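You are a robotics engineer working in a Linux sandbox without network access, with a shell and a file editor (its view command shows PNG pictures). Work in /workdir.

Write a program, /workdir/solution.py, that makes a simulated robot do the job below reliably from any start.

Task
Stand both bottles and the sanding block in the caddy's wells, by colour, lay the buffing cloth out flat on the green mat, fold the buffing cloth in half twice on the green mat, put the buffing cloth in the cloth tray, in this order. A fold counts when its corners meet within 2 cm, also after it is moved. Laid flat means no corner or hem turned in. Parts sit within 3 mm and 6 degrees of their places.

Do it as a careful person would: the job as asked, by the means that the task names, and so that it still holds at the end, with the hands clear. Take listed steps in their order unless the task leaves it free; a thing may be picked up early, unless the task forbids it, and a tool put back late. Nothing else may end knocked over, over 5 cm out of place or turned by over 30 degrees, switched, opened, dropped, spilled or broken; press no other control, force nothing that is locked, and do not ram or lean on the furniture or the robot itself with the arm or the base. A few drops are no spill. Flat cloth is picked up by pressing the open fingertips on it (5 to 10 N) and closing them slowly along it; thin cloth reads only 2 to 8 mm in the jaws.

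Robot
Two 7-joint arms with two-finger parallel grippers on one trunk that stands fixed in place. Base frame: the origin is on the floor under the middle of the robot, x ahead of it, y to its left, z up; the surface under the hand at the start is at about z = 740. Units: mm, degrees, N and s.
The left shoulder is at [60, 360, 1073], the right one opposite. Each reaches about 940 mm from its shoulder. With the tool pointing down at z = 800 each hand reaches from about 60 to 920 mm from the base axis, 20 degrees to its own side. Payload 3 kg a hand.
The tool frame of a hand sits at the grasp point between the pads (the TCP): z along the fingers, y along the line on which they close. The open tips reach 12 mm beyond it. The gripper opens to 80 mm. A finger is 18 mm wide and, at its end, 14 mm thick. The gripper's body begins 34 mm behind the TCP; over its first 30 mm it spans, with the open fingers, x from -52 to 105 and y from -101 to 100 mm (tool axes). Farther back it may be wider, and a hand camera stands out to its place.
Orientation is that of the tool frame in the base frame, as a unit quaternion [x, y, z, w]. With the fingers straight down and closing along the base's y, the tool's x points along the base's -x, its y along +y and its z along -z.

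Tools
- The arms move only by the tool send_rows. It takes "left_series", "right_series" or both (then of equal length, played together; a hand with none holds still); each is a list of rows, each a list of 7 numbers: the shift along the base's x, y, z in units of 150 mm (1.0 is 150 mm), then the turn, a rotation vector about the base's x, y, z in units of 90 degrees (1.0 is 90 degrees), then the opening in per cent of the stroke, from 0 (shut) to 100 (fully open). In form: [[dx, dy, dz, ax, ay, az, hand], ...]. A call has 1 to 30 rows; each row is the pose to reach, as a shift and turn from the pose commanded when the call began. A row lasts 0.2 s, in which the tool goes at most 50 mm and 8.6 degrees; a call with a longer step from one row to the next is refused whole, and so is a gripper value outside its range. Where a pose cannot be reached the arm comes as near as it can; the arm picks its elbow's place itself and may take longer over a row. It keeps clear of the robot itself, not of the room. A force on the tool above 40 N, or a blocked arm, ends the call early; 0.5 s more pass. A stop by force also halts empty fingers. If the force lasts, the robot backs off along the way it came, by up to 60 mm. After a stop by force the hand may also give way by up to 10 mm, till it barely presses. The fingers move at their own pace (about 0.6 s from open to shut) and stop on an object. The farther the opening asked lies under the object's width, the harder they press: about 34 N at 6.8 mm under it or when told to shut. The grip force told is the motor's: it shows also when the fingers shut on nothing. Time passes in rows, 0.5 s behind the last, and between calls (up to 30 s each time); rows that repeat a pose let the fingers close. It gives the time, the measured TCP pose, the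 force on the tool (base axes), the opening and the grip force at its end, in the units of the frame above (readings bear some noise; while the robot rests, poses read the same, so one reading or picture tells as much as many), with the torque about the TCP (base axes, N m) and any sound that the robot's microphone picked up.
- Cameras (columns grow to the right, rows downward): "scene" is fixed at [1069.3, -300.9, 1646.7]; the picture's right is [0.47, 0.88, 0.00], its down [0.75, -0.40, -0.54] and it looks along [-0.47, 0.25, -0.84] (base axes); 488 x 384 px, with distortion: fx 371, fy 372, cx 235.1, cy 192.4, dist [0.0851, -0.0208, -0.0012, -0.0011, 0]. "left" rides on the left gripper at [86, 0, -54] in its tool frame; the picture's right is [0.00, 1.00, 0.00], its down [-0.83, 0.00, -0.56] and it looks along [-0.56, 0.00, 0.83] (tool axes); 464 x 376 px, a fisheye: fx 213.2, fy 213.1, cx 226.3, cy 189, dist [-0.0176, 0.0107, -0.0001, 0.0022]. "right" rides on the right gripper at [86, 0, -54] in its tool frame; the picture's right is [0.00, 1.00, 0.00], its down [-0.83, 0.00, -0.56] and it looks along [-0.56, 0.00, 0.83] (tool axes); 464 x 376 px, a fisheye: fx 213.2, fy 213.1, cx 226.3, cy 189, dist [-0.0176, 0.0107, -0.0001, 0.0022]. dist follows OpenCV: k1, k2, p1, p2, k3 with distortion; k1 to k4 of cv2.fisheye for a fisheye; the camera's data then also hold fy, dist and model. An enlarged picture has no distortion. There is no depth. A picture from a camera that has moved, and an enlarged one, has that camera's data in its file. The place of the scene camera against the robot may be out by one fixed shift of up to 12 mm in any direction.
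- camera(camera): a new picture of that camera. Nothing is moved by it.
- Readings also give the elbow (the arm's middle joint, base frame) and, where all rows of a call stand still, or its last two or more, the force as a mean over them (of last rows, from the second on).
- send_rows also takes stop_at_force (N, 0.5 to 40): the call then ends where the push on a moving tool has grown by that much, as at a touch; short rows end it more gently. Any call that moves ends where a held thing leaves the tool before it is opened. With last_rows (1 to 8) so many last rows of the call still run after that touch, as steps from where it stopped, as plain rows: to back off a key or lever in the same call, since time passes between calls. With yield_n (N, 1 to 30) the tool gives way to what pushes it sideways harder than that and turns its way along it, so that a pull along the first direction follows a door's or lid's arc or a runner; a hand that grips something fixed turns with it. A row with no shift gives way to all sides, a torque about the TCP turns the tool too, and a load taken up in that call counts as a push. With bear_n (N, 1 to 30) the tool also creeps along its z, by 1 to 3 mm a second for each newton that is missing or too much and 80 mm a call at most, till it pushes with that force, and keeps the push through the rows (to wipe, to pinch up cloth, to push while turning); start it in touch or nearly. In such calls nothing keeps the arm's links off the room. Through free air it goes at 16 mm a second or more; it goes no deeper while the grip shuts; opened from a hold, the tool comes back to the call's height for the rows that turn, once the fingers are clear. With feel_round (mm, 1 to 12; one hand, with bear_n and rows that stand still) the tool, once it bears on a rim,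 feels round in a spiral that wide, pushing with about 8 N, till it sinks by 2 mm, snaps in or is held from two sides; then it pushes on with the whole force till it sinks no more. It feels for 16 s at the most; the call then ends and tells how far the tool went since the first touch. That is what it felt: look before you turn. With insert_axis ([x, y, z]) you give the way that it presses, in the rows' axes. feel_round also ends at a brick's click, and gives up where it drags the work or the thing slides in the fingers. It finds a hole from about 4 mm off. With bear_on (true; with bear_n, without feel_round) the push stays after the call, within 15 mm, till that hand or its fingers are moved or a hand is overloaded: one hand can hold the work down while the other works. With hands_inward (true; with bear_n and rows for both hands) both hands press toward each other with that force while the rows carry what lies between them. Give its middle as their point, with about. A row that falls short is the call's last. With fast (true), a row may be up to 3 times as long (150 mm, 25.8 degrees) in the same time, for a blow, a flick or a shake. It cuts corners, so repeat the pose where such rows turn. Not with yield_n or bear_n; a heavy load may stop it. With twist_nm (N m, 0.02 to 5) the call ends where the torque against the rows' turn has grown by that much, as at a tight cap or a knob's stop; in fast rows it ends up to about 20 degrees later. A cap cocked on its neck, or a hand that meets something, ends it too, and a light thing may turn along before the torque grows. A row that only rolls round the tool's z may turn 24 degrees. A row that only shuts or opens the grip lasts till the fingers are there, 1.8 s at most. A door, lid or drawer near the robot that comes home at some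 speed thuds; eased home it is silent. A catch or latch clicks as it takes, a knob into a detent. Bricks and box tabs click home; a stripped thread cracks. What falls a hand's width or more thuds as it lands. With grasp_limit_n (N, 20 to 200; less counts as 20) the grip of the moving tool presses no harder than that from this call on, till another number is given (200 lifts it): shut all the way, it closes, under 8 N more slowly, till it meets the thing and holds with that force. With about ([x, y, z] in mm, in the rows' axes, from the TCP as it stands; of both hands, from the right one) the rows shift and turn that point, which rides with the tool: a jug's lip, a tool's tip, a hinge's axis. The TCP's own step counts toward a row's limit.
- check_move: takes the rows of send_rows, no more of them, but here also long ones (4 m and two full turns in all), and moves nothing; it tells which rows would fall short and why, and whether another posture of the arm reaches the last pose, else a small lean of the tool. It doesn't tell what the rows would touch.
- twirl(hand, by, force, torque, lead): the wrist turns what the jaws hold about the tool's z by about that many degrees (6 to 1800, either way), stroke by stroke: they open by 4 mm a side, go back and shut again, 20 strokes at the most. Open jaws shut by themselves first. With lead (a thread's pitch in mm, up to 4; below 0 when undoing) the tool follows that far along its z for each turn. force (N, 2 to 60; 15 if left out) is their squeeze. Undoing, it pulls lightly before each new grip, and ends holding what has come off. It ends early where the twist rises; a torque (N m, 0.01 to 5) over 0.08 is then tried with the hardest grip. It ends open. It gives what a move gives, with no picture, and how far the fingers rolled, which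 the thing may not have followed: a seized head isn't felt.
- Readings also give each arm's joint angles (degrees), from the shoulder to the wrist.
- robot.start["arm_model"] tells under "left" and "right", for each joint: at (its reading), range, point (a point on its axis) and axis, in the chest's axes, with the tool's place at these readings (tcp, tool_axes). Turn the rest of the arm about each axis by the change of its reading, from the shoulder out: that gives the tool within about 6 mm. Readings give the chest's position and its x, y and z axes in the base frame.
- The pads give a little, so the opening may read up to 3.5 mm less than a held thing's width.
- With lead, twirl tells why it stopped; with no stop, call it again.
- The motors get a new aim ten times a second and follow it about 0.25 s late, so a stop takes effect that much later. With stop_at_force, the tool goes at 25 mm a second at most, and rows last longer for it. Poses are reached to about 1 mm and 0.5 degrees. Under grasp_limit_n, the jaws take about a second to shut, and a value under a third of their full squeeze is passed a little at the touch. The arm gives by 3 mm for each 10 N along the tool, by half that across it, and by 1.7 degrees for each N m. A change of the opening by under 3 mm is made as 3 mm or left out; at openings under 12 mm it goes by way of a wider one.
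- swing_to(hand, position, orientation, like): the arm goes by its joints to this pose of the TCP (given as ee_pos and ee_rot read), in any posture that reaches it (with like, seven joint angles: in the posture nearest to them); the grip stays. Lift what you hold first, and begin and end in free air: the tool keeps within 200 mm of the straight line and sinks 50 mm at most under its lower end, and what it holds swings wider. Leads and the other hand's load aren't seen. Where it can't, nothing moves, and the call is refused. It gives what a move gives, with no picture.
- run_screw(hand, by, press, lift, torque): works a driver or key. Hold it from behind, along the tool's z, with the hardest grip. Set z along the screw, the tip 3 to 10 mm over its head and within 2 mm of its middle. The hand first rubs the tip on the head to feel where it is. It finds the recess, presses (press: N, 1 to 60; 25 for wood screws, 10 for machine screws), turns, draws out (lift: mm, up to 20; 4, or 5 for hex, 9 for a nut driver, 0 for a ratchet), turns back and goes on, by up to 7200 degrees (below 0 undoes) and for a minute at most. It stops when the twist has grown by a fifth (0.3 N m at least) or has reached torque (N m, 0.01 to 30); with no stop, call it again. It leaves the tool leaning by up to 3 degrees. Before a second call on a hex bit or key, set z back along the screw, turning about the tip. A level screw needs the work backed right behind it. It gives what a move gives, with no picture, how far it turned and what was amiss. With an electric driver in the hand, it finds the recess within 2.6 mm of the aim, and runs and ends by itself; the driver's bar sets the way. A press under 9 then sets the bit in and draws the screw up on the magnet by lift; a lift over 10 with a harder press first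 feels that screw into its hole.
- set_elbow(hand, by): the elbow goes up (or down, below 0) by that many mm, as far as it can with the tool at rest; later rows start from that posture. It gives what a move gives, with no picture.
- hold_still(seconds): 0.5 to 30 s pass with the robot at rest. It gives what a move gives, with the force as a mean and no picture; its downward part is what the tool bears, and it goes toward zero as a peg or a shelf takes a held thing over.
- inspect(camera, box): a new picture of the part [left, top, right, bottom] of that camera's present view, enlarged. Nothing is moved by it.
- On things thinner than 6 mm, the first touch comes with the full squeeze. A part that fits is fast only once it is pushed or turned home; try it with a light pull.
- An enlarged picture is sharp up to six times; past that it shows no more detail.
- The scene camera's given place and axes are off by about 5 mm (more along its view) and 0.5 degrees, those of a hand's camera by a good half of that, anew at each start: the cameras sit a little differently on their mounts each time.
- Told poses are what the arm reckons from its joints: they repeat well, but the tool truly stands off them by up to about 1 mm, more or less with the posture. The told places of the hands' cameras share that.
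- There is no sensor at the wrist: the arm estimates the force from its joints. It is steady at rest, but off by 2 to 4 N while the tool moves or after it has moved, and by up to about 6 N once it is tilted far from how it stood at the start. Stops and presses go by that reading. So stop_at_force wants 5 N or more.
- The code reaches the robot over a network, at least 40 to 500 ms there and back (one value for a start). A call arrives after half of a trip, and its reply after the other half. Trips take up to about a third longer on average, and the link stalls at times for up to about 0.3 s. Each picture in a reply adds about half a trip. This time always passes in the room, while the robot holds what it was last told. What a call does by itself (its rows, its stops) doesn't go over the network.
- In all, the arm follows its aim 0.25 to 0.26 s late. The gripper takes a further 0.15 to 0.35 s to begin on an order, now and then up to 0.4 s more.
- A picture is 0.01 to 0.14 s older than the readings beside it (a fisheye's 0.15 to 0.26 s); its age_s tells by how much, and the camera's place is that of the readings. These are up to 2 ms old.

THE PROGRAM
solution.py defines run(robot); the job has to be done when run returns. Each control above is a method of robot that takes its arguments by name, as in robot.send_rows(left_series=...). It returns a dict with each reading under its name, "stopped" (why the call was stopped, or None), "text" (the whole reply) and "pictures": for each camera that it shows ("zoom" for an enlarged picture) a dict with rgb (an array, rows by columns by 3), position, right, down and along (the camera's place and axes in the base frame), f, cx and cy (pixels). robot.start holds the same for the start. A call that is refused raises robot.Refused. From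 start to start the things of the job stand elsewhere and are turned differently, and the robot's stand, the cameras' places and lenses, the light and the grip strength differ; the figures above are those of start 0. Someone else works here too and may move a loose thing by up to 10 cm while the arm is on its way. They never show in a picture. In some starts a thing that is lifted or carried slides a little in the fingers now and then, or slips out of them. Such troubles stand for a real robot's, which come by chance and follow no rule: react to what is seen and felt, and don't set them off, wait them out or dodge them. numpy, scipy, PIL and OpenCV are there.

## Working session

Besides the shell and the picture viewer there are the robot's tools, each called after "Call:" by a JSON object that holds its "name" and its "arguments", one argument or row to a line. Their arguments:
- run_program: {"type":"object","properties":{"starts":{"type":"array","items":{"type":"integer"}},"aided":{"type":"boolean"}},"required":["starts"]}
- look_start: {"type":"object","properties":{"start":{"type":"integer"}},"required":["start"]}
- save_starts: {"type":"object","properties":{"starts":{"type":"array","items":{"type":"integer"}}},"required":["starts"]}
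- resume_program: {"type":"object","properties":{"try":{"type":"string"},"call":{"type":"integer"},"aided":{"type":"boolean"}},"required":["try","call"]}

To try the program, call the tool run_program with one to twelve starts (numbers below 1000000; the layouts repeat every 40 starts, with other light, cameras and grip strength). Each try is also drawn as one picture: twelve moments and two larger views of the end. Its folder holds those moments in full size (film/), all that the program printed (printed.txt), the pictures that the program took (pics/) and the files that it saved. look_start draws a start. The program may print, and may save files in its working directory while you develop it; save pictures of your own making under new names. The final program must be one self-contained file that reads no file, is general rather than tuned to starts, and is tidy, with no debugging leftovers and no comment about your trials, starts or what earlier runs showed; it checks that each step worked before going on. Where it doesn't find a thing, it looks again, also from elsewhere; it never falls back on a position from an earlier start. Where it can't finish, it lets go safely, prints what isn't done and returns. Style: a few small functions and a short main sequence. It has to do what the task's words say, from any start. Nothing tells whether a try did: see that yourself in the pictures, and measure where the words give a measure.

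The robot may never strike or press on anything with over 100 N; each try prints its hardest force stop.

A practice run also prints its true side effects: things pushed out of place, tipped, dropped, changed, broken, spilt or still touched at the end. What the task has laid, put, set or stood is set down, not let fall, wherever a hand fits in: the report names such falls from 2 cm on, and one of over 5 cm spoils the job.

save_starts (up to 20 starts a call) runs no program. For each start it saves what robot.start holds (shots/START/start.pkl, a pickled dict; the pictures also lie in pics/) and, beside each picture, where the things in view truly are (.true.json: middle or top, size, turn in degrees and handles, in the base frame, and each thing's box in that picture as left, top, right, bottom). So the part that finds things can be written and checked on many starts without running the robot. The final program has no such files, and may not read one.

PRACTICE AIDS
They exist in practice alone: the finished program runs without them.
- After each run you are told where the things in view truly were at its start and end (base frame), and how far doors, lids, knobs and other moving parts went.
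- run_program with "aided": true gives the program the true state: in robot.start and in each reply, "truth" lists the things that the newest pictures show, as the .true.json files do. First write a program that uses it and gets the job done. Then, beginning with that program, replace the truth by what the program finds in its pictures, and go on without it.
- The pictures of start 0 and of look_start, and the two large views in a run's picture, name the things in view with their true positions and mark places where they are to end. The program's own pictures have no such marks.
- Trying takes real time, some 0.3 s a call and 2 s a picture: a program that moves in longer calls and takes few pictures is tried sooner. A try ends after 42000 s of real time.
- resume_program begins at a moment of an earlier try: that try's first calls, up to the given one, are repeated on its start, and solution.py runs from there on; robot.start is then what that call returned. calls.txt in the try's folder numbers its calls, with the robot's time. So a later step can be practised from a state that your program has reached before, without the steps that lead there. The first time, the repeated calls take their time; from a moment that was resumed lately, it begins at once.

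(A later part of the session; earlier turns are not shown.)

View /workdir/dev/m1.png

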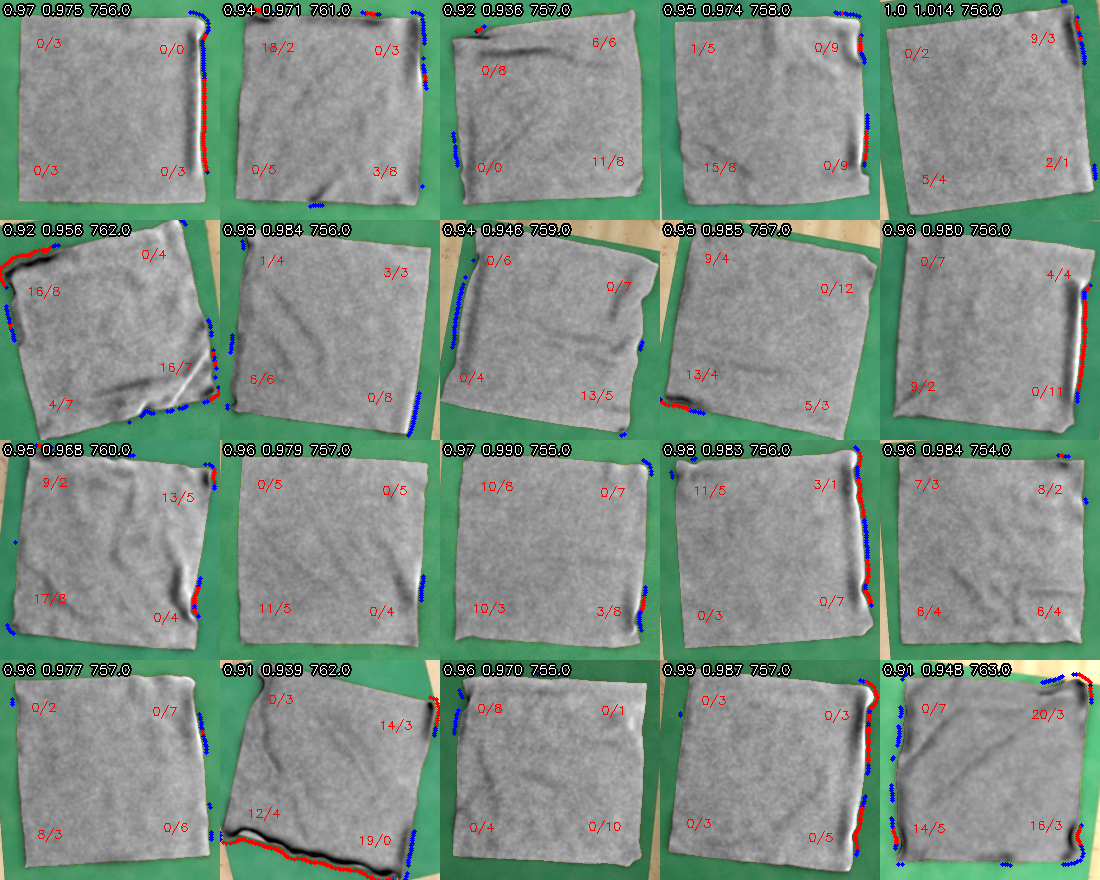

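```bash
cd /workdir; wc -l src/*.py; cat src/a_core.py
```

```text
  293 src/a_core.py
  186 src/b_see.py
  212 src/c1_partsee.py
  204 src/c2_parts.py
  158 src/d1_clothsee.py
   80 src/d2_stack.py
  214 src/e_hold.py
  217 src/f_spread.py
  186 src/g_fold.py
   51 src/h_main.py
 1801 total
import itertools
from functools import partial

import cv2
import numpy as np
from scipy import ndimage, optimize
from scipy.spatial.transform import Rotation as Rot

HANDS = ('left', 'right')
SIDE = {'left': 1, 'right': -1}
OTHER = {'left': 'right', 'right': 'left'}
SHOULDER = {h: np.array([60.0, 360.0 * SIDE[h], 1073.0]) for h in HANDS}
UPPER_ARM, FOREARM = 327.0, 393.0
ARM_SPAN = 703.0        # shoulder to wrist, a little short of the stretched arm
TIP = 12.0              # fingertips beyond the TCP
BENCH = 740.0
MAT, MAT_SIZE = 742.0, (380.0, 400.0)
CLOTH = 296.0           # side of the square cloth
HALF = CLOTH / 2
TRAY_SIZE, TRAY_FLOOR, TRAY_RIM = 210.0, 744.0, 765.0
CLEAR = 1190.0          # TCP height above everything on the bench
LENS = np.array([86.0, 0.0, -54.0])     # hand camera in the tool frame
BODY = np.array([[(-23, -102, -105), (23, 102, -34)],       # boxes round the gripper, its camera and the wrist
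                 [(-53, -24, -105), (105, 24, -49)], [(-62, -62, -280), (62, 62, -105)]])


class Failed(Exception):
    """A step could not be done."""


def require(condition, problem):
    if not condition:
        raise Failed(problem)


# ---------------------------------------------------------------- geometry

def first(entry):
    return entry[0]


def norm(v):
    return float(np.linalg.norm(v))


def unit(v):
    return np.asarray(v, float) / (norm(v) + 1e-9)


def wrap(angle, period=360):
    return (angle + period / 2) % period - period / 2


def heading(v):
    return float(np.degrees(np.arctan2(v[1], v[0])))


def way(angle):
    return np.array([np.cos(np.radians(angle)), np.sin(np.radians(angle))])


def left_of(v):
    return np.array([-v[1], v[0]])


class Rect:
    """A rectangle on the bench; its axis u points away from the robot, v to the left."""

    def __init__(self, centre, angle, size):
        quarter = round(angle / 90)
        self.centre, self.angle = np.asarray(centre[:2], float), angle - 90 * quarter
        self.size = np.array(size[::-1] if quarter % 2 else size, float)
        self.axes = np.array([way(self.angle), way(self.angle + 90)])

    def at(self, u, v):
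        return self.centre + np.array([u, v]) @ self.axes

    def local(self, xy):
        return (np.asarray(xy) - self.centre) @ self.axes.T

    def inset(self, xy):
        """How far inside the border points lie."""
        return (self.size / 2 - np.abs(self.local(xy))).min(-1)


def pose(xy, z, yaw=0.0, lean=(0, 0), gap=80.0):
    """A hand's pose: place, turn about the vertical, the way the fingers lean (degrees), opening."""
    return np.array([xy[0], xy[1], z, yaw, lean[0], lean[1], gap], float)


def changed(q, xy=None, z=None, yaw=None, lean=None, gap=None):
    q = q.copy()
    for where, value in ((slice(0, 2), xy), (2, z), (3, yaw), (slice(4, 6), lean), (6, gap)):
        if value is not None:
            q[where] = value
    return q


def tool_rot(q):
    return (Rot.from_rotvec([q[5], -q[4], 0], degrees=True) * Rot.from_euler('z', q[3], degrees=True)
            * Rot.from_quat([0, 1, 0, 0]))


def finger_way(q):
    tilt = np.radians(np.hypot(q[4], q[5]))
    return np.array([*unit(q[4:6]) * np.sin(tilt), -np.cos(tilt)])


def outward(hand, xy):
    return unit(np.asarray(xy[:2]) - SHOULDER[hand][:2])


def nearer_hand(xy):
    return 'left' if xy[1] > 0 else 'right'


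def stretch(hand, q):
    """Distance from the shoulder to the wrist that a pose needs."""
    axis = finger_way(q)
    v = q[:3] - 207 * axis - SHOULDER[hand]
    along = v @ axis
    return float(np.hypot(along, norm(v - along * axis) - 88))


def wrist_bend(hand, q):
    """Angle between the forearm and the fingers; near zero the wrist would have to spin round."""
    lean = q[4:6] @ outward(hand, q)
    wrist = [norm(q[:2] - SHOULDER[hand][:2]), q[2] - SHOULDER[hand][2]] + 207 * way(90 + lean) - 88 * way(lean)
    cosine = (norm(wrist) ** 2 + FOREARM ** 2 - UPPER_ARM ** 2) / (2 * norm(wrist) * FOREARM)
    return 78 + heading(wrist) - np.degrees(np.arccos(min(cosine, 1))) - lean


def body_height(q):
    """How high the lowest point of the hand, fingers apart, is over the bench."""
    return q[2] - BENCH + (BODY * tool_rot(q).as_matrix()[2]).min(1).sum(1).min()


def leaned_out(hand, q, span=ARM_SPAN):
    """The pose with the fingers leaning outward as far as the arm's length calls for, and lifted if it has to be."""
    best = q
    for extra in range(1, 60):
        if stretch(hand, best) <= span:
            break
        trial = changed(q, lean=q[4:6] + extra * outward(hand, q))
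        if stretch(hand, trial) > stretch(hand, best):
            break
        best = trial
    return q if best is q else changed(best, z=q[2] + max(0, 8 - body_height(best)))


def easy_yaw(hand, xy):
    """The yaw at which the last joint is in the middle of its range."""
    return heading(outward(hand, xy)) - 45 * SIDE[hand]


def yaw_for(hand, xy, yaw, period=360):
    return easy_yaw(hand, xy) + wrap(yaw - easy_yaw(hand, xy), period)


def clearance(q, points):
    """How near the hand comes to any of the points and, fingers apart, to the bench."""
    local = (points - q[:3]) @ tool_rot(q).as_matrix()
    local[:, 1] = np.abs(local[:, 1])
    pad = q[6] / 2
    boxes = np.array([[(-9, pad, -12), (9, pad + 15, TIP)], [(-12, pad, -34), (12, pad + 28, -12)], *BODY])
    outside = np.maximum(boxes[:, None, 0] - local, local - boxes[:, None, 1])
    return float(min(body_height(q), (np.linalg.norm(np.maximum(outside, 0), axis=2) + np.minimum(outside.max(2), 0)).min()))


def awkwardness(hand, q, obstacles):
    """A cost that is small for a roomy pose in easy reach, and over 100 for one that cannot be taken."""
    room, far = clearance(q, obstacles), stretch(hand, q)
    twist = abs(q[3] - easy_yaw(hand, q))
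    return (max(0, 20 - room) + 30 * max(0, 6 - room) + 0.2 * max(0, far - ARM_SPAN + 25) + 20 * max(0, far - ARM_SPAN)
            + 0.02 * twist + 4 * max(0, twist - 140) + 2 * max(0, 18 - wrist_bend(hand, q)))


# ---------------------------------------------------------------- the arms

def row(position, rotation, q):
    """The row that takes a hand from a position and rotation to a pose."""
    return [*((q[:3] - position) / 150).tolist(), *((tool_rot(q) * rotation.inv()).as_rotvec(degrees=True) / 90).tolist(),
            float(np.clip(q[6] / 0.8, 0, 100))]


class Rig:
    """Moves the hands through absolute poses and keeps the newest readings."""

    def __init__(self, robot):
        self.robot = robot
        self.read = robot.start
        self.mount = {h: np.zeros(6) for h in HANDS}
        self.obstacles = np.zeros((1, 3))
        self.aim = {h: self.measured(h, min(self.opening(h), 80.0)) for h in HANDS}

    def pos(self, hand):
        return np.array(self.read[hand + '_ee_pos'], float)

    def rot(self, hand):
        return Rot.from_quat(self.read[hand + '_ee_rot'])

    def opening(self, hand):
        return float(self.read[hand + '_opening'])

    def measured(self, hand, gap):
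        p, axis = self.pos(hand), self.rot(hand).apply([0, 0, 1])
        q = pose(p, p[2], 0, unit(axis[:2]) * np.degrees(np.arccos(np.clip(-axis[2], -1, 1))), gap)
        roll = (tool_rot(q).inv() * self.rot(hand)).as_rotvec(degrees=True)[2]
        return changed(q, yaw=yaw_for(hand, p, -roll))

    def trace(self, ways, step, span):
        """Poses, one a row, along straight lines through each hand's waypoints."""
        now = {h: self.measured(h, self.aim[h][6]) for h in ways}
        rows = {h: [] for h in ways}
        for i in range(max(len(w) for w in ways.values())):
            goal = {h: w[min(i, len(w) - 1)] for h, w in ways.items()}
            part = np.linspace(0, 1, 41)
            fine = {h: np.array([leaned_out(h, now[h] + (goal[h] - now[h]) * t, span) if t else now[h] for t in part])
                    for h in ways}
            cost = np.full(40, 1e-4)
            for path in fine.values():
                d = np.diff(path, axis=0)
                turn = np.hypot(d[:, 3], np.hypot(d[:, 4], d[:, 5])) + 0.3 * np.hypot(d[:, 4], d[:, 5])
                cost = np.maximum(cost, np.maximum(np.linalg.norm(d[:, :3], axis=1) / step, turn / 7.8))
            run = np.r_[0, np.cumsum(cost)]
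            marks = np.linspace(0, run[-1], int(np.ceil(run[-1])) + 1)[1:]
            for h, path in fine.items():
                rows[h] += list(np.array([np.interp(marks, run, column) for column in path.T]).T)
                now[h] = path[-1]
        return rows

    def move(self, ways, step=45.0, hold=0, exact=False, **options):
        """ways: {hand: [pose, ...]}. Unless exact, far hands lean outward. Returns why it was stopped, or None."""
        rows = {h: r + [r[-1]] * hold for h, r in self.trace(ways, step, np.inf if exact else ARM_SPAN).items()}
        for h in ways:
            least = min(1, clearance(self.measured(h, self.aim[h][6]), self.obstacles) - 1)
            if min(clearance(q, self.obstacles) for q in rows[h]) < least:
                log('  NO ROOM', h, min(rows[h], key=lambda q: clearance(q, self.obstacles)).round().tolist())
                return 'no room'
        base = {h: (self.pos(h), self.rot(h)) for h in ways}
        self.aim.update({h: w[-1].copy() for h, w in ways.items()})
        for begin in range(0, len(next(iter(rows.values()))), 30):
            series = {}
            for h in ways:
                part, (p, r) = rows[h][begin:begin + 30], base[h]
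                series[h + '_series'] = [row(p, r, q) for q in part]
                base[h] = (part[-1][:3], tool_rot(part[-1]))
            self.read = self.robot.send_rows(**series, **options)
            if self.read['stopped'] or any(norm(self.pos(h) - base[h][0]) > 9 for h in ways):
                return self.read['stopped'] or 'out of reach'
        return None

    def rise(self, hand, z):
        return self.move({hand: [changed(self.measured(hand, self.aim[hand][6]), z=z)]}, step=25, exact=True)

    def settle(self, hand, elbow=0):
        """In free air, swings an arm that is wound up or short of its aim into a plain posture,
        with the elbow this far inward."""
        joints, q = self.read[hand + '_joint angles'], leaned_out(hand, self.aim[hand])
        if abs(joints[2] + elbow) > 18 or abs(joints[4]) > 80 or norm(self.pos(hand) - q[:3]) > 9:
            out = heading(outward(hand, q))
            plain = [elbow - SIDE[hand] * out, joints[1], -elbow, joints[3], 0, 70, float(SIDE[hand] * (q[3] - out))]
            t = self.read['t']  # DBG
            try:
                self.read = self.robot.swing_to(hand=hand, position=q[:3].tolist(),
                                                orientation=tool_rot(q).as_quat().tolist(), like=plain)
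            except self.robot.Refused:
                self.aim[hand] = self.measured(hand, q[6])
            log('settle', hand, joints, '->', self.read[hand + '_joint angles'], round(self.read['t'] - t, 1), self.read['stopped'])

    def grip(self, hands, gaps, **options):
        """Takes the fingers through these openings, a row each, with the hands at rest."""
        rows = [[0, 0, 0, 0, 0, 0, float(g / 0.8)] for g in gaps]
        self.read = self.robot.send_rows(**{h + '_series': rows for h in hands}, **options)
        for h in hands:
            self.aim[h][6] = gaps[-1]
        return self.read['stopped']


def parked(hand):
    return pose((440, 420 * SIDE[hand]), CLEAR)


def park(rig, hands=HANDS):
    rig.move({h: [changed(rig.aim[h], z=max(rig.aim[h][2], 950)), parked(h)] for h in hands})
    for hand in hands:
        rig.settle(hand)


def make_way(rig, hand):
    """Parks the other hand, unless it is parked."""
    if norm(rig.aim[OTHER[hand]][:3] - parked(OTHER[hand])[:3]) > 1:
        park(rig, [OTHER[hand]])
```

```bash
cd /workdir; cat src/g_fold.py src/h_main.py
```

```text
# ---------------------------------------------------------------- folding and stowing the cloth

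FOLD_GAP, BITE = 61.0, 29.0             # opening for the pinch at a crease, and how much of each half it takes
LONG_HOLD, SHORT_HOLD = 236.0, 110.0    # distance between the hands at the first crease and at the second
RIDGE_GAP, RIDGE_RUN = 33.0, 31.0                        # the once folded cloth is drawn this far to raise a ridge across it
CLAMP_Z = 31
SPINE_GAP, SPINE_DEPTH = 44.0, 3.1      # scoop at the second crease


def tent_stations(crease, lead, angle, width, lean=(0, 0)):
    """Lays a cloth that hangs by its middle line on its side. The lower edges are dragged, lest they be tucked under."""
    hang = HALF - BITE + TIP
    return [pair_poses(crease - back * lead, MAT + z, angle, width, lean) for back, z in
            ((HALF + 85, hang + 30), (HALF + 75, hang + 10), (HALF - 25, hang - 20), (BITE, 22))]


def lay_tent(rig, stations, lead):
    """Lifts the cloth by the ridge in the fingers and lays it down. The opening hands push the ridge over."""
    lift = [{h: changed(rig.aim[h], z=stations[0][h][2]) for h in HANDS}, stations[0]]
    require(carry(rig, lift, step=20, hold=4) and carry(rig, stations[1:], step=15, hold=1), 'the cloth was not folded')
    rig.grip(HANDS, [20])
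    rig.move({h: [changed(q, xy=q[:2] + run * lead, z=q[2] + up, gap=76) for run, up in ((20, 4), (28, 25), (28, 70))]
              for h, q in stations[-1].items()}, step=12)


def near_edge_places(mat, angle, size, margin):
    """Places for a rectangle of cloth along the mat's near edge."""
    room = mat.size / 2 - np.abs(mat.axes @ np.array([way(angle), way(angle + 90)]).T) @ size / 2
    return [mat.at(margin - room[0], side * (room[1] - 16)) for side in (0, 0.5, -0.5, 1, -1)]


def second_fold_plan(mat, side, obstacles, centre, away):
    """For a once folded cloth whose crease faces away: the cost, the poses that take a ridge across it,
    and the stations and the way in which it is then laid, with the new crease toward the tray's side."""
    def option(far, tilt):
        angle = 90 + wrap(heading(SIDE[far] * away) - 90)
        clamp = pair_poses(centre + (RIDGE_RUN + 1) * away, MAT + CLAMP_Z, angle, SHORT_HOLD, tilt * away, 50)
        lays = [tent_stations(place + HALF / 2 * lead, lead, angle, SHORT_HOLD, tilt * away) for place in places]
        cost, stations = min(((max(strain(s, obstacles, True) for s in lay[::3]), lay) for lay in lays), key=first)
        return cost + strain(clamp, obstacles, True) + tilt, clamp, stations, lead

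    lead = side * left_of(away)
    places = [p for p in near_edge_places(mat, heading(away), (HALF, HALF + 25), 18) if side * mat.local(p)[1] > 20]
    return min(itertools.starmap(option, itertools.product(HANDS, (0, 8))), key=first)


def first_fold_plan(mat, side, obstacles):
    """The stations and the way in which the cloth is best laid at its first fold, with the second one in mind."""
    options = []
    for turn, margin in itertools.product(range(-40, 41, 10), (16, 0, -16)):
        away = way(mat.angle + turn)
        for centre in near_edge_places(mat, heading(away), (HALF, CLOTH), margin):
            stations = tent_stations(centre + HALF / 2 * away, away, heading(away) + 90, LONG_HOLD)
            cost = second_fold_plan(mat, side, obstacles, centre + 6 * away, away)[0] + max(strain(s, obstacles) for s in stations[::3])
            options.append((cost + 0.4 * abs(turn + 10 * side) - 2 * margin, stations, away))
    log('RESULT plan', round(min(options, key=first)[0]), round(heading(min(options, key=first)[2]) - mat.angle), side)
    return min(options, key=first)[1:]


def raise_ridge(rig, hand, crease, away):
    """Pinches the middle of the first crease and draws it up and away, which leaves a ridge standing in both layers."""
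    q = pose(crease - 3 * away, MAT, yaw_for(hand, crease, heading(-away)), gap=RIDGE_GAP)
    require(pinch_level(rig, {hand: q}), 'the crease was not pinched')
    q = rig.aim[hand]
    rig.move({hand: [changed(q, xy=q[:2] + run * away, z=MAT + z, lean=tilt * away) for run, z, tilt in
                     ((0, 20, 10), (5, 40, 20), (15, 50, 20), (RIDGE_RUN, 55, 20), (RIDGE_RUN, 34, 5))]}, step=8, hold=1)
    let_go(rig, [hand], 14)


def at_edge(spots, outline, inward, gap):
    """The poses of a scoop, each shifted to where the edge truly is in front of its fingers."""
    def shift(xy):
        points = outline[np.abs((outline - xy) @ left_of(inward)) < 13] - xy
        return min(points @ inward, default=SHY - gap) + gap - SHY

    return {h: changed(q, xy=q[:2] + shift(q[:2] + TIP * finger_way(q)[:2]) * inward) for h, q in spots.items()}


def draw_into_tray(rig, hand, tray, square, lead):
    """Takes the folded cloth by its second crease, which faces this way, and draws it over the rim into the tray.
    The grip is well away from the open side, where it would pull the layers apart."""
    middle = max(square.middles, key=lambda m: m @ lead)
    lead, into = unit(middle - square.centre), SIDE[hand] * tray.axes[1]
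    middle = middle - SIDE[hand] * 28 * left_of(lead)
    spots = at_edge({hand: pose(middle, MAT + 17, yaw_for(hand, middle, heading(lead) + 90, 180), gap=0)}, square.outline, -lead, SPINE_GAP)
    q = spots[hand]
    path = [changed(q, z=830)] + [changed(q, xy=tray.at(u, SIDE[hand] * v), z=z, yaw=q[3] + wrap(heading(into) - heading(lead)))
                                  for u, v, z in ((-14, -110, 830), (16, 7, 830), (25, 40, 800), (30, 61, TRAY_FLOOR + 20))]
    if not (scoop(rig, spots, -lead, SPINE_DEPTH, SPINE_GAP) and carry(rig, [{hand: p} for p in path], step=15, hold=1)):
        return False
    let_go(rig, [hand])
    return True


def folded_shape(rig, mat, xy, long):
    """The sides of the folded cloth round a place, which must be half as wide as the cloth and this long."""
    view = see_cloth(rig, mat, xy, long / 2 + 62)
    dbg(rig, 's', view)
    quad = Quad(view.outline)
    log('RESULT shape', np.round(quad.spans), round(quad.blunt), round(quad.ragged), 'call', rig.robot.calls)
    require(quad.matches(HALF + 5, long, 32), 'the cloth is not folded in half')
    return quad


def match_pair(rig, strip, end):
    """Slides the upper corner at an end of the once folded cloth onto the lower one. Where that is hidden,
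    the cloth's width tells its place."""
    corner, crease = strip.corners[end], strip.corners[end ^ 1]
    inward, lower = strip.inward(corner), None
    for attempt in range(4):
        stack = Stack(rig, corner, inward, MAT)
        hidden = np.array([*crease + (CLOTH - 1 - norm(stack.top[:2] - crease)) * unit(corner - crease), MAT + 1])
        lower = hidden if lower is None else lower
        lower = next((tip for tip in stack.below if norm(tip - lower) < 14), lower)
        shift = (lower - stack.top)[:2]
        log('RESULT pair', shift.round())
        if attempt == 3 or norm(shift) < 8:
            return require_meeting(np.array([stack.top, lower]), 16)
        nudge(rig, stack.top[:2] + 24 * inward, inward, shift, MAT)


def match_stack(rig, square, corner, floor, lowest):
    """Draws the upper layers at the open corner onto the lowest one, whose place is told from the first look.
    The second layer follows the top one half way. Returns the corners, the top one first."""
    inward, lower = square.inward(corner), None
    for attempt in range(4):
        stack = Stack(rig, corner, inward, floor)
        lower = lowest(stack) if lower is None else lower
        shift = (lower - (2 * stack.top + [*stack.below, stack.top][0]) / 3)[:2] + 2 * inward
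        if attempt == 3 or norm(shift) < 6 + attempt:
            require(stack.sure > 0.7, 'a corner of the cloth is turned in')
            return np.array([stack.top, *stack.below, lower])
        nudge(rig, stack.top[:2] + 30 * inward, inward, shift, floor)


def require_meeting(corners, limit):
    apart = np.linalg.norm(corners[:, None] - corners, axis=2).max()
    log('RESULT apart', round(apart, 1))
    require(apart < limit, f'the corners of the folded cloth are {apart:.0f} mm apart')


def fold_once(rig, mat, sheet, side):
    """Lifts the flat cloth by its middle line and lays it down folded, with the open side toward the robot."""
    stations, away = first_fold_plan(mat, side, rig.obstacles)
    right, left = sheet.middles[::2]
    require(pinch_level(rig, pair_poses(sheet.centre, MAT, heading(left - right), LONG_HOLD, gap=FOLD_GAP)), 'the cloth was not pinched')
    lay_tent(rig, stations, away)
    strip = folded_shape(rig, mat, mat.at(-60, 0), CLOTH)
    for end in (0, 3):
        match_pair(rig, strip, end)


def fold_again(rig, mat, side):
    """Folds the cloth in half once more, in the same way. Returns its sides and the way that the new crease faces."""
    strip = folded_shape(rig, mat, mat.at(-60, 0), CLOTH)
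    away = unit(strip.middles[1] - strip.middles[3])
    cost, clamp, stations, lead = second_fold_plan(mat, side, rig.obstacles, strip.centre, away)
    log('RESULT plan2', round(cost), 'call', rig.robot.calls)
    raise_ridge(rig, max(HANDS, key=lambda h: clamp[h][:2] @ away), strip.middles[1], away)
    dbg_ridge(rig, mat, strip, away)
    require(not (rig.move({h: [changed(rig.aim[h], z=max(950, rig.aim[h][2])), changed(q, z=950), changed(q, z=q[2] + 40)] for h, q in clamp.items()})
                 or rig.move({h: [q] for h, q in clamp.items()}, step=12, hold=1, exact=True)), 'the ridge is out of reach')
    rig.grip(HANDS, np.linspace(45, 0, 10))
    rig.grip(HANDS, [0])
    dbg_clamp(rig, away)
    lay_tent(rig, stations, lead)
    square = folded_shape(rig, mat, np.mean([q[:2] for q in stations[-1].values()], 0) - 50 * lead, HALF + 12)
    corner = min(square.corners, key=lambda c: c @ (away + lead))
    require_meeting(match_stack(rig, square, corner, MAT, lambda s: [s.top, *s.below][-1]), 19)
    return square, lead


def stow(rig, mat, tray, square, lead):
    """Puts the folded cloth in the tray, and sets its corners right again."""
    hand = 'left' if mat.local(tray.centre)[1] > 0 else 'right'
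    for _ in range(3):
        if draw_into_tray(rig, hand, tray, folded_shape(rig, mat, square.centre, HALF + 5), lead):
            square = folded_shape(rig, mat, tray.centre, HALF + 5)
            log('RESULT in tray', (tray.local(square.centre) * [1, SIDE[hand]]).round(), round(tray.inset(square.outline).min()), round(SIDE[hand] * wrap(heading(square.middles[0] - square.middles[2]) - tray.angle, 90)))
            require(tray.inset(square.outline).min() > -6, 'the cloth does not lie in the tray')
            corner = min(square.corners, key=lambda c: tray.local(c) @ [1, SIDE[hand]])
            return require_meeting(match_stack(rig, square, corner, TRAY_FLOOR, lambda s: [s.top, *s.below][-1]), 19)
        put_down(rig, mat)
    raise Failed('the cloth was not put in the tray')


# ---------------------------------------------------------------- the job

def find_tray(rig, tray, caddy):
    """Looks where the tray stands now, and notes its rim and the caddy as the things to keep clear of."""
    cam = look_down(rig, nearer_hand(tray.centre), tray.centre, 230)
    tray = find_sheet([cam], 'blue', TRAY_SIZE, TRAY_RIM - 3) or survey(rig)[1]
    rim = [[*tray.at(*p), TRAY_RIM] for t in np.linspace(-105, 105, 15) for edge in (-105, 105) for p in ((t, edge), (edge, t))]
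    rig.obstacles = np.vstack([caddy, rim])
    log('tray', (tray.centre - rig.robot.T['cloth tray_top']['top'][:2]).round(), round(wrap(tray.angle - rig.robot.T['cloth tray_top']['yaw'], 90)))
    return tray


def do_cloth(rig, mat, tray, caddy):
    """Spreads the cloth, folds it twice and stows it. Where a step goes wrong, it is spread anew."""
    side, open_corner = int(np.sign(mat.local(tray.centre)[1])), None
    for attempts_left in range(11, -1, -1):
        try:
            tray = find_tray(rig, tray, caddy)
            sheet, open_corner = spread_cloth(rig, mat, tray, open_corner), None
            dbg_flat(rig, mat, sheet, side)
            open_corner = mat.at(-190, -side * HALF)
            fold_once(rig, mat, sheet, side)
            square, lead = fold_again(rig, mat, side)
            tray = find_tray(rig, tray, caddy)
            open_corner = tray.at(-HALF / 2, -side * HALF / 2)
            stow(rig, mat, tray, square, lead)
            dbg_done(rig)
            return
        except Failed as problem:
            dbg_failed(rig, problem)
            put_down(rig, mat)
            if not attempts_left:
                raise


def run(robot):
    robot = Spy(robot)  # DBG
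    rig = Rig(robot)
    robot.rig = rig  # DBG
    try:
        mat, tray = survey(rig)
        rig.obstacles = caddy = fill_caddy(rig, mat, tray)
        for hand in HANDS:
            mat = measure_mat(rig, hand, mat)
        rig.mat_dbg = (mat.centre, mat.angle, mat.size)  # DBG
        do_cloth(rig, mat, tray, caddy)
    except (Failed, robot.Refused) as problem:
        print('The job is not done:', problem)
    park(rig)
```

```bash
cd /workdir; cat dev/m4.py; echo ------; cat dev/t18.py; echo -----; cat dev/q.py; echo -----; cat dev/k8.py; echo ----; cat dev/dbg.py; cat dev/b.sh
```

```text
TOW,TOW_Z=88,72
def tow_path(start, lead, goal, goal_lead):
    """The places of the middle of a towed cloth along a smooth curve, and its headings."""
    reach = norm(goal - start) / 3
    knots = np.array([start, start + reach * lead, goal - reach * goal_lead, goal])
    t = np.linspace(0, 1, 25)[:, None]
    places = sum(w * t ** i * (1 - t) ** (3 - i) * k for i, (w, k) in enumerate(zip((1, 3, 3, 1), knots)))
    return places, np.unwrap([heading(v) for v in np.gradient(places, axis=0, edge_order=2)], period=360)
def draw_into_tray(rig, hand, tray, square, lead):
    s=SIDE[hand]; corner=max(square.corners,key=lambda c:c@(lead-s*left_of(lead))); inward=square.inward(corner); into=unit(tray.axes[0]+s*tray.axes[1])
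    spots = at_edge({hand: pose(corner, MAT + 17, yaw_for(hand, corner, heading(inward) + 90, 180), gap=0)}, square.outline, inward, SPINE_GAP)
    q = spots[hand]
    P,H=tow_path(square.centre+18*inward,-inward,tray.centre-12*into,into)
    Z=np.interp(np.linalg.norm(P-P[-1],axis=1),(0,70,norm(P[0]-P[-1])-50,norm(P[0]-P[-1])),(22,TOW_Z,TOW_Z,35))
    path=[changed(q,xy=p+(TOW-(z-22)/4)*way(h),z=MAT+z,yaw=q[3]+h-H[0]) for p,h,z in zip(P,H,Z)]
    scoop(rig, spots, inward, SPINE_DEPTH, SPINE_GAP)
    for k in (0,8,16):
        carry(rig, [{hand: p} for p in path[k:k+9]], step=20, hold=1); dbg(rig,'hang'); l=way(H[k+8]+s*45); log('RESULT tow',round(H[k+8]),stack(rig,-l,s*left_of(l)),rig.robot.calls)
    let_go(rig, [hand])
    return True
------
import sys,pickle,glob,os;sys.path.insert(0,'dev')
from mont import mont
for _f in 'a_core b_see d1_clothsee'.split(): exec(open(f'src/{_f}.py').read())
log=lambda *a:0
def curls(view,quad):
    green = view.plan.rgb[..., 1].astype(np.float32)
    inner = ndimage.binary_erosion(view.mask, iterations=3).astype(np.float32)
    fine, broad = (cv2.GaussianBlur(green * inner, (0, 0), s) / (cv2.GaussianBlur(inner, (0, 0), s) + 1e-6) for s in (2, 25))
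    band = np.array([view.plan.sample(fine / (broad + 1), view.outline - d * view.normal) for d in range(4, 23, 3)])
    return ndimage.uniform_filter1d(np.maximum(band.max(0), 1) - band.min(0), 11, mode='wrap')
ims=[];L=[];H=175;N=220
for f in open('dev/flats.txt').read().split():
    cam,t,c,m=pickle.load(open(f,'rb'))[:4]
    v=ClothView(Plan(cam,c,260,744),Rect(*m)); p=Plan(cam,v.centre,H,744,2*H/N); q=Quad(v.outline); r=curls(v,q)
    g=p.rgb[:,:,1].astype(float); mk=cloth_mask(p,Rect(*m)); med=np.median(g[mk]); im=p.rgb[:,:,::-1].copy()
    e=np.clip((cv2.GaussianBlur(g,(0,0),1)/med-1)*330+150,0,255).astype(np.uint8); im[mk]=e[mk][:,None]
    px=lambda xy:tuple(((xy-p.origin)/p.grain).astype(int).tolist())
    for o,n,x in list(zip(v.outline,v.normal,r))[::4]:
        if x>0.15: cv2.circle(im,px(o+7*n),2,(0,0,255) if x>0.25 else (255,0,0),-1)
    for k in t['own_corners']:
        k=np.array(k); cc=min(q.corners,key=lambda c:norm(c-k[:2])); b=np.linalg.norm(v.outline-cc,axis=1).min()
        cv2.putText(im,f'{k[2]-743:.0f}/{b:.0f}',px(k[:2]+65*unit(v.centre-k[:2])-[22,-5]),0,0.4,(0,0,255),1)
    ims.append(im); L.append(f"{t['lies_open']} {v.area/296**2:.3f} {t['top_z']}")
mont(ims,'dev/m1.png',5,1,L)
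-----

def begin(robot,m=None):
    robot=Spy(robot); rig=Rig(robot); robot.rig=rig
    t=truth(robot.start,'green mat'); mat=Rect(t['top'],wrap(t['yaw'],90),MAT_SIZE); rig.mat_dbg=(mat.centre,mat.angle,mat.size)
    t=truth(robot.start,'cloth tray','top'); rig.tray=Rect(t['top'],t['yaw'],(210,210)); robot.keep(robot.start); rig.obstacles=fake_obstacles(rig,mat,rig.tray)
    return rig,mat
def fake_obstacles(rig,mat,tray):
    T=rig.robot.T; parts=make_parts(); sd=-np.sign(mat.local(tray.centre)[1]); caddy=np.array([*mat.at(-70*sd,270*sd),BENCH,mat.angle+90+90*sd])
    P=[put(p.shape.skin,p.seat(caddy)) for p in parts]+[put(p.shape.skin,[*T[p.name]['centre'][:2],BENCH,T[p.name]['yaw']]) for p in parts if p.name in T]
    P.append([[*tray.at(*p),TRAY_RIM] for t in np.linspace(-105,105,15) for e in (-105,105) for p in ((t,e),(e,t))])
    return np.vstack(P)
def state(rig,mat,name,xy=None,half=200):
    v=see_cloth(rig,mat,mat.at(-50,0) if xy is None else xy,half); dbg(rig,name,v); return Quad(v.outline)
def dbg_side(rig,xy,half=90):
    hand=nearer_hand(xy); _n[0]+=1; cv2.imwrite(f'd{_n[0]:02d}_s.png',picture(rig,hand,put(box_body(2*half,2*half,0,25),[*xy,MAT,0]))['rgb'][::-1,::-1,::-1])
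def stack(rig,e,o):
    C=corners(rig)[rig.order]; return ' '.join(f'{(c-C[0])[:2]@e:.0f},{(c-C[0])[:2]@o:.0f},{c[2]-C[0][2]:.0f}' for c in C[1:])+f' => {spread_of(rig)}'
def dbg_stack(rig,cams,corner,inward,floor,found):
    _n[0]+=1; C=corners(rig); side=rig.side; e,o=(way(heading(-inward)+s*side*45) for s in (1,-1))
    near=np.linalg.norm(C[:,:2]-corner,axis=1)<130; kind='tray' if floor>MAT else 'square' if near.sum()>2 else 'strip'
    if kind=='strip':
        e,o=(e,o) if o[0]<e[0] else (-o,e); top=list(rig.top); low=[i for i in range(4) if i not in top]; f=lambda i:C[i,:2]@e
        rig.order=[max(low,key=f),max(top,key=f),min(top,key=f),min(low,key=f)]
    O=rig.order; ids=O if kind!='strip' else O[:2] if near[O[0]] else O[:1:-1]; base=C[ids[0]]
    F=lambda c:f'{(c-base)[:2]@e:.0f},{(c-base)[:2]@o:.0f},{c[2]-base[2]:.0f}'
    pickle.dump(dict(cams=cams,cam=cams[1],c=corner,inward=inward,C=C,order=O,ids=ids,floor=floor,e=e,o=o),open(f'c{_n[0]:03d}_{kind}.pkl','wb'))
    log('RESULT',kind+('' if kind!='strip' else 'B' if ids[0]==O[0] else 'A'),' '.join(F(C[i]) for i in ids[1:]),'=%d/%d'%spread_of(rig) if kind!='strip' else '','| given',F(np.r_[corner,base[2]])[:-2],'seen',' '.join(f'{F(t)}({100*s:.0f})' for s,t in found[::-1]),'@',rig.robot.calls)
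def cycle(rig,mat,tray,sheet):
    side=rig.side=int(np.sign(mat.local(tray.centre)[1])); rig.top=np.argsort(corners(rig)[:,0])[:2]
    ends=fold_once(rig,mat,sheet,side); rig.open_corner=ends[1][0,:2]
    square,lead=fold_again(rig,mat,ends); rig.open_corner=tray.at(-70,-70*side)
    stow(rig,mat,tray,square,lead); log('RESULT DONE',spread_of(rig))
BUDGET=2600
class TimeUp(Failed): pass
def dbg_flat(rig,mat,sheet,side):
    rig.side=side; rig.top=np.argsort(corners(rig)[:,:2]@(sheet.middles[1]-sheet.middles[3]))[:2]
    log('RESULT flat',np.round(sheet.spans),round(sheet.blunt),round(sheet.ragged),rig.truth_cloth['lies_open'],rig.truth_cloth['top_z'],'call',rig.robot.calls,'real',round(time.time()-_T0))
def dbg_done(rig):
    log('RESULT DONE',spread_of(rig),'real',round(time.time()-_T0))
    if time.time()-_T0<BUDGET: raise Failed('again')
def dbg_failed(rig,problem):
    log('RESULT FAILED',problem,'real',round(time.time()-_T0))
    if time.time()-_T0>BUDGET+300: raise Failed('time')
def dbg_ridge(rig,mat,strip,away): log('RESULT ridge @',rig.robot.calls)
def dbg_clamp(rig,away):
    snap(rig,min(HANDS,key=lambda h:rig.pos(h)[:2]@away),'clamp',45); log('RESULT clamp',[rig.opening(h) for h in HANDS],'@',rig.robot.calls)
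-----
def require(c,p):
    if not c and ('apart' in p or 'turned in' in p): log('RESULT WOULD FAIL',p)
    elif not c: raise Failed(p)
----


import pickle, time
_n = [0]
_T0 = time.time()
def log(*a):
    with open('log.txt', 'a') as f: print(*a, file=f)
def truth(r, name, key=None):
    for t in r.get('truth', []):
        if t['name'] == name and (key is None or key in t): return t
def dbg(rig, name, view=None):
    _n[0] += 1; n = f'd{_n[0]:02d}_{name}'
    if view is None:
        c = np.mean([rig.pos(h) for h in HANDS if rig.aim[h][6] < 1] or [np.array([650, 0, 800])], 0)
        r = rig.robot.inspect(camera='scene', box=_box(rig, put(box_body(340, 340, 742, c[2] + 30), [c[0], c[1], 0, 0])))
        cv2.imwrite(n + '.png', r['pictures']['zoom']['rgb'][:, :, ::-1]); t = truth(r, 'buffing cloth')
    else:
        t = rig.__dict__.get('truth_cloth')
        pickle.dump((view.plan.cam, t, view.plan.origin + view.plan.x.shape[0] * view.plan.grain / 2, rig.__dict__.get('mat_dbg')), open(n + '.pkl', 'wb'))
    log(n, 't', rig.read['t'], 'call', rig.robot.calls, [rig.opening(h) for h in HANDS], t and np.array(t['own_corners']).astype(int).tolist(), t and t['lies_open'])
def _box(rig, pts):
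    uv = project(rig.robot.start['pictures']['scene'], pts)
    return [int(v) for v in (*np.clip(uv.min(0), 0, [450, 350]), *np.clip(uv.max(0), 30, [488, 384]))]
class Spy:
    """counts calls, logs stops, keeps the truth"""
    def __init__(s, robot):
        s._r = robot; s.start = robot.start; s.Refused = robot.Refused; s.calls = 0; s.rig = None; s.T = {}; s.keep(robot.start)
        if 'scene' not in s.start.get('pictures', {}) or 'left' not in s.start['pictures'] or 'right' not in s.start['pictures']:
            s.start = dict(s.start); s.start['pictures'] = {}
            for c in ('scene', 'left', 'right'):
                r = robot.camera(camera=c); s.start['pictures'][c] = r['pictures'][c]; s.calls += 1
                s.start['truth'] = s.start.get('truth', []) + r.get('truth', [])
            if 'left_ee_pos' not in s.start:
                r = robot.hold_still(seconds=0.5); s.calls += 1
                s.start.update({k: v for k, v in r.items() if k not in ('pictures', 'truth')})
    def keep(s, r):
        for t in r.get('truth', []): s.T[t['name'] + ('_top' if 'top' in t else '')] = t
    def __getattr__(s, name):
        f = getattr(s._r, name)
        def g(**kw):
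            r = f(**kw); s.calls += 1
            if r.get('stopped'): log('  STOP call', s.calls, r["stopped"][:230])
            if name == 'send_rows':
                extra = [l for l in r['text'].split('\n') if not l.startswith(('t:', 'left_', 'right_', 'chest', 'left joints', 'right joints', 'stop'))]
                if extra: log('  call', s.calls, ' | '.join(extra)[:260])
            if s.rig is not None and truth(r, 'buffing cloth'): s.rig.truth_cloth = truth(r, 'buffing cloth')
            s.last = r; s.keep(r)
            return r
        return g
def dbg_pic(rig, name):
    _n[0] += 1; n = f'p{_n[0]:02d}_{name}'
    (k, cam), = rig.robot.last['pictures'].items()
    pickle.dump((cam, dict(rig.robot.T), {k: v for k, v in rig.read.items() if k not in ('pictures', 'truth')}, dict(rig.mount)), open(n + '.pkl', 'wb'))
    log(n, 't', rig.read['t'], 'call', rig.robot.calls, [rig.read[h + '_joint angles'] for h in HANDS if rig.pos(h)[2] < 1100])
def snap(rig, hand, name, half=60):
    _n[0] += 1; n = f'd{_n[0]:02d}_{name}'
    cam = picture(rig, hand, put(box_body(2*half, 2*half, -half, half/2), [*rig.pos(hand), rig.aim[hand][3]]) if half else None)
    cv2.imwrite(n + '.png', cam['rgb'][::-1, ::-1, ::-1]); t = truth(rig.robot.last, 'buffing cloth')
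    log(n, 'call', rig.robot.calls, [rig.opening(h) for h in HANDS], [rig.pos(h).round().tolist() for h in HANDS], t and np.array(t['own_corners']).astype(int).tolist())
def corners(rig):
    return np.array(rig.robot.T['buffing cloth']['own_corners'])
def dbg_near(rig, plan, mask):
    _n[0] += 1; n = f'd{_n[0]:02d}_near'; im = plan.rgb[:, :, ::-1].copy()
    im[mask & ~ndimage.binary_erosion(mask)] = 255
    t = truth(rig.robot.last, 'buffing cloth')
    for k in (t['own_corners'] if t else []): cv2.circle(im, tuple(((np.array(k[:2]) - plan.origin) / plan.grain).astype(int).tolist()), 2, (255, 0, 255), 1)
    cv2.circle(im, (100, 100), 17, (255, 255, 0), 1)
    cv2.imwrite(n + '.png', im); log(n, 'call', rig.robot.calls, [rig.opening(h) for h in HANDS], t and np.array(t['own_corners']).astype(int).tolist())
def spread_of(rig):
    if 'buffing cloth' not in rig.robot.T: return None
    C = corners(rig); D = C[:, None] - C; return round(float(np.linalg.norm(D[..., :2], axis=2).max())), round(float(np.linalg.norm(D, axis=2).max()))
#!/bin/bash
cd /workdir; cat $(ls src/[a-y]*.py) dev/dbg.py "$@" > solution.py; python3 -c "import solution"
```

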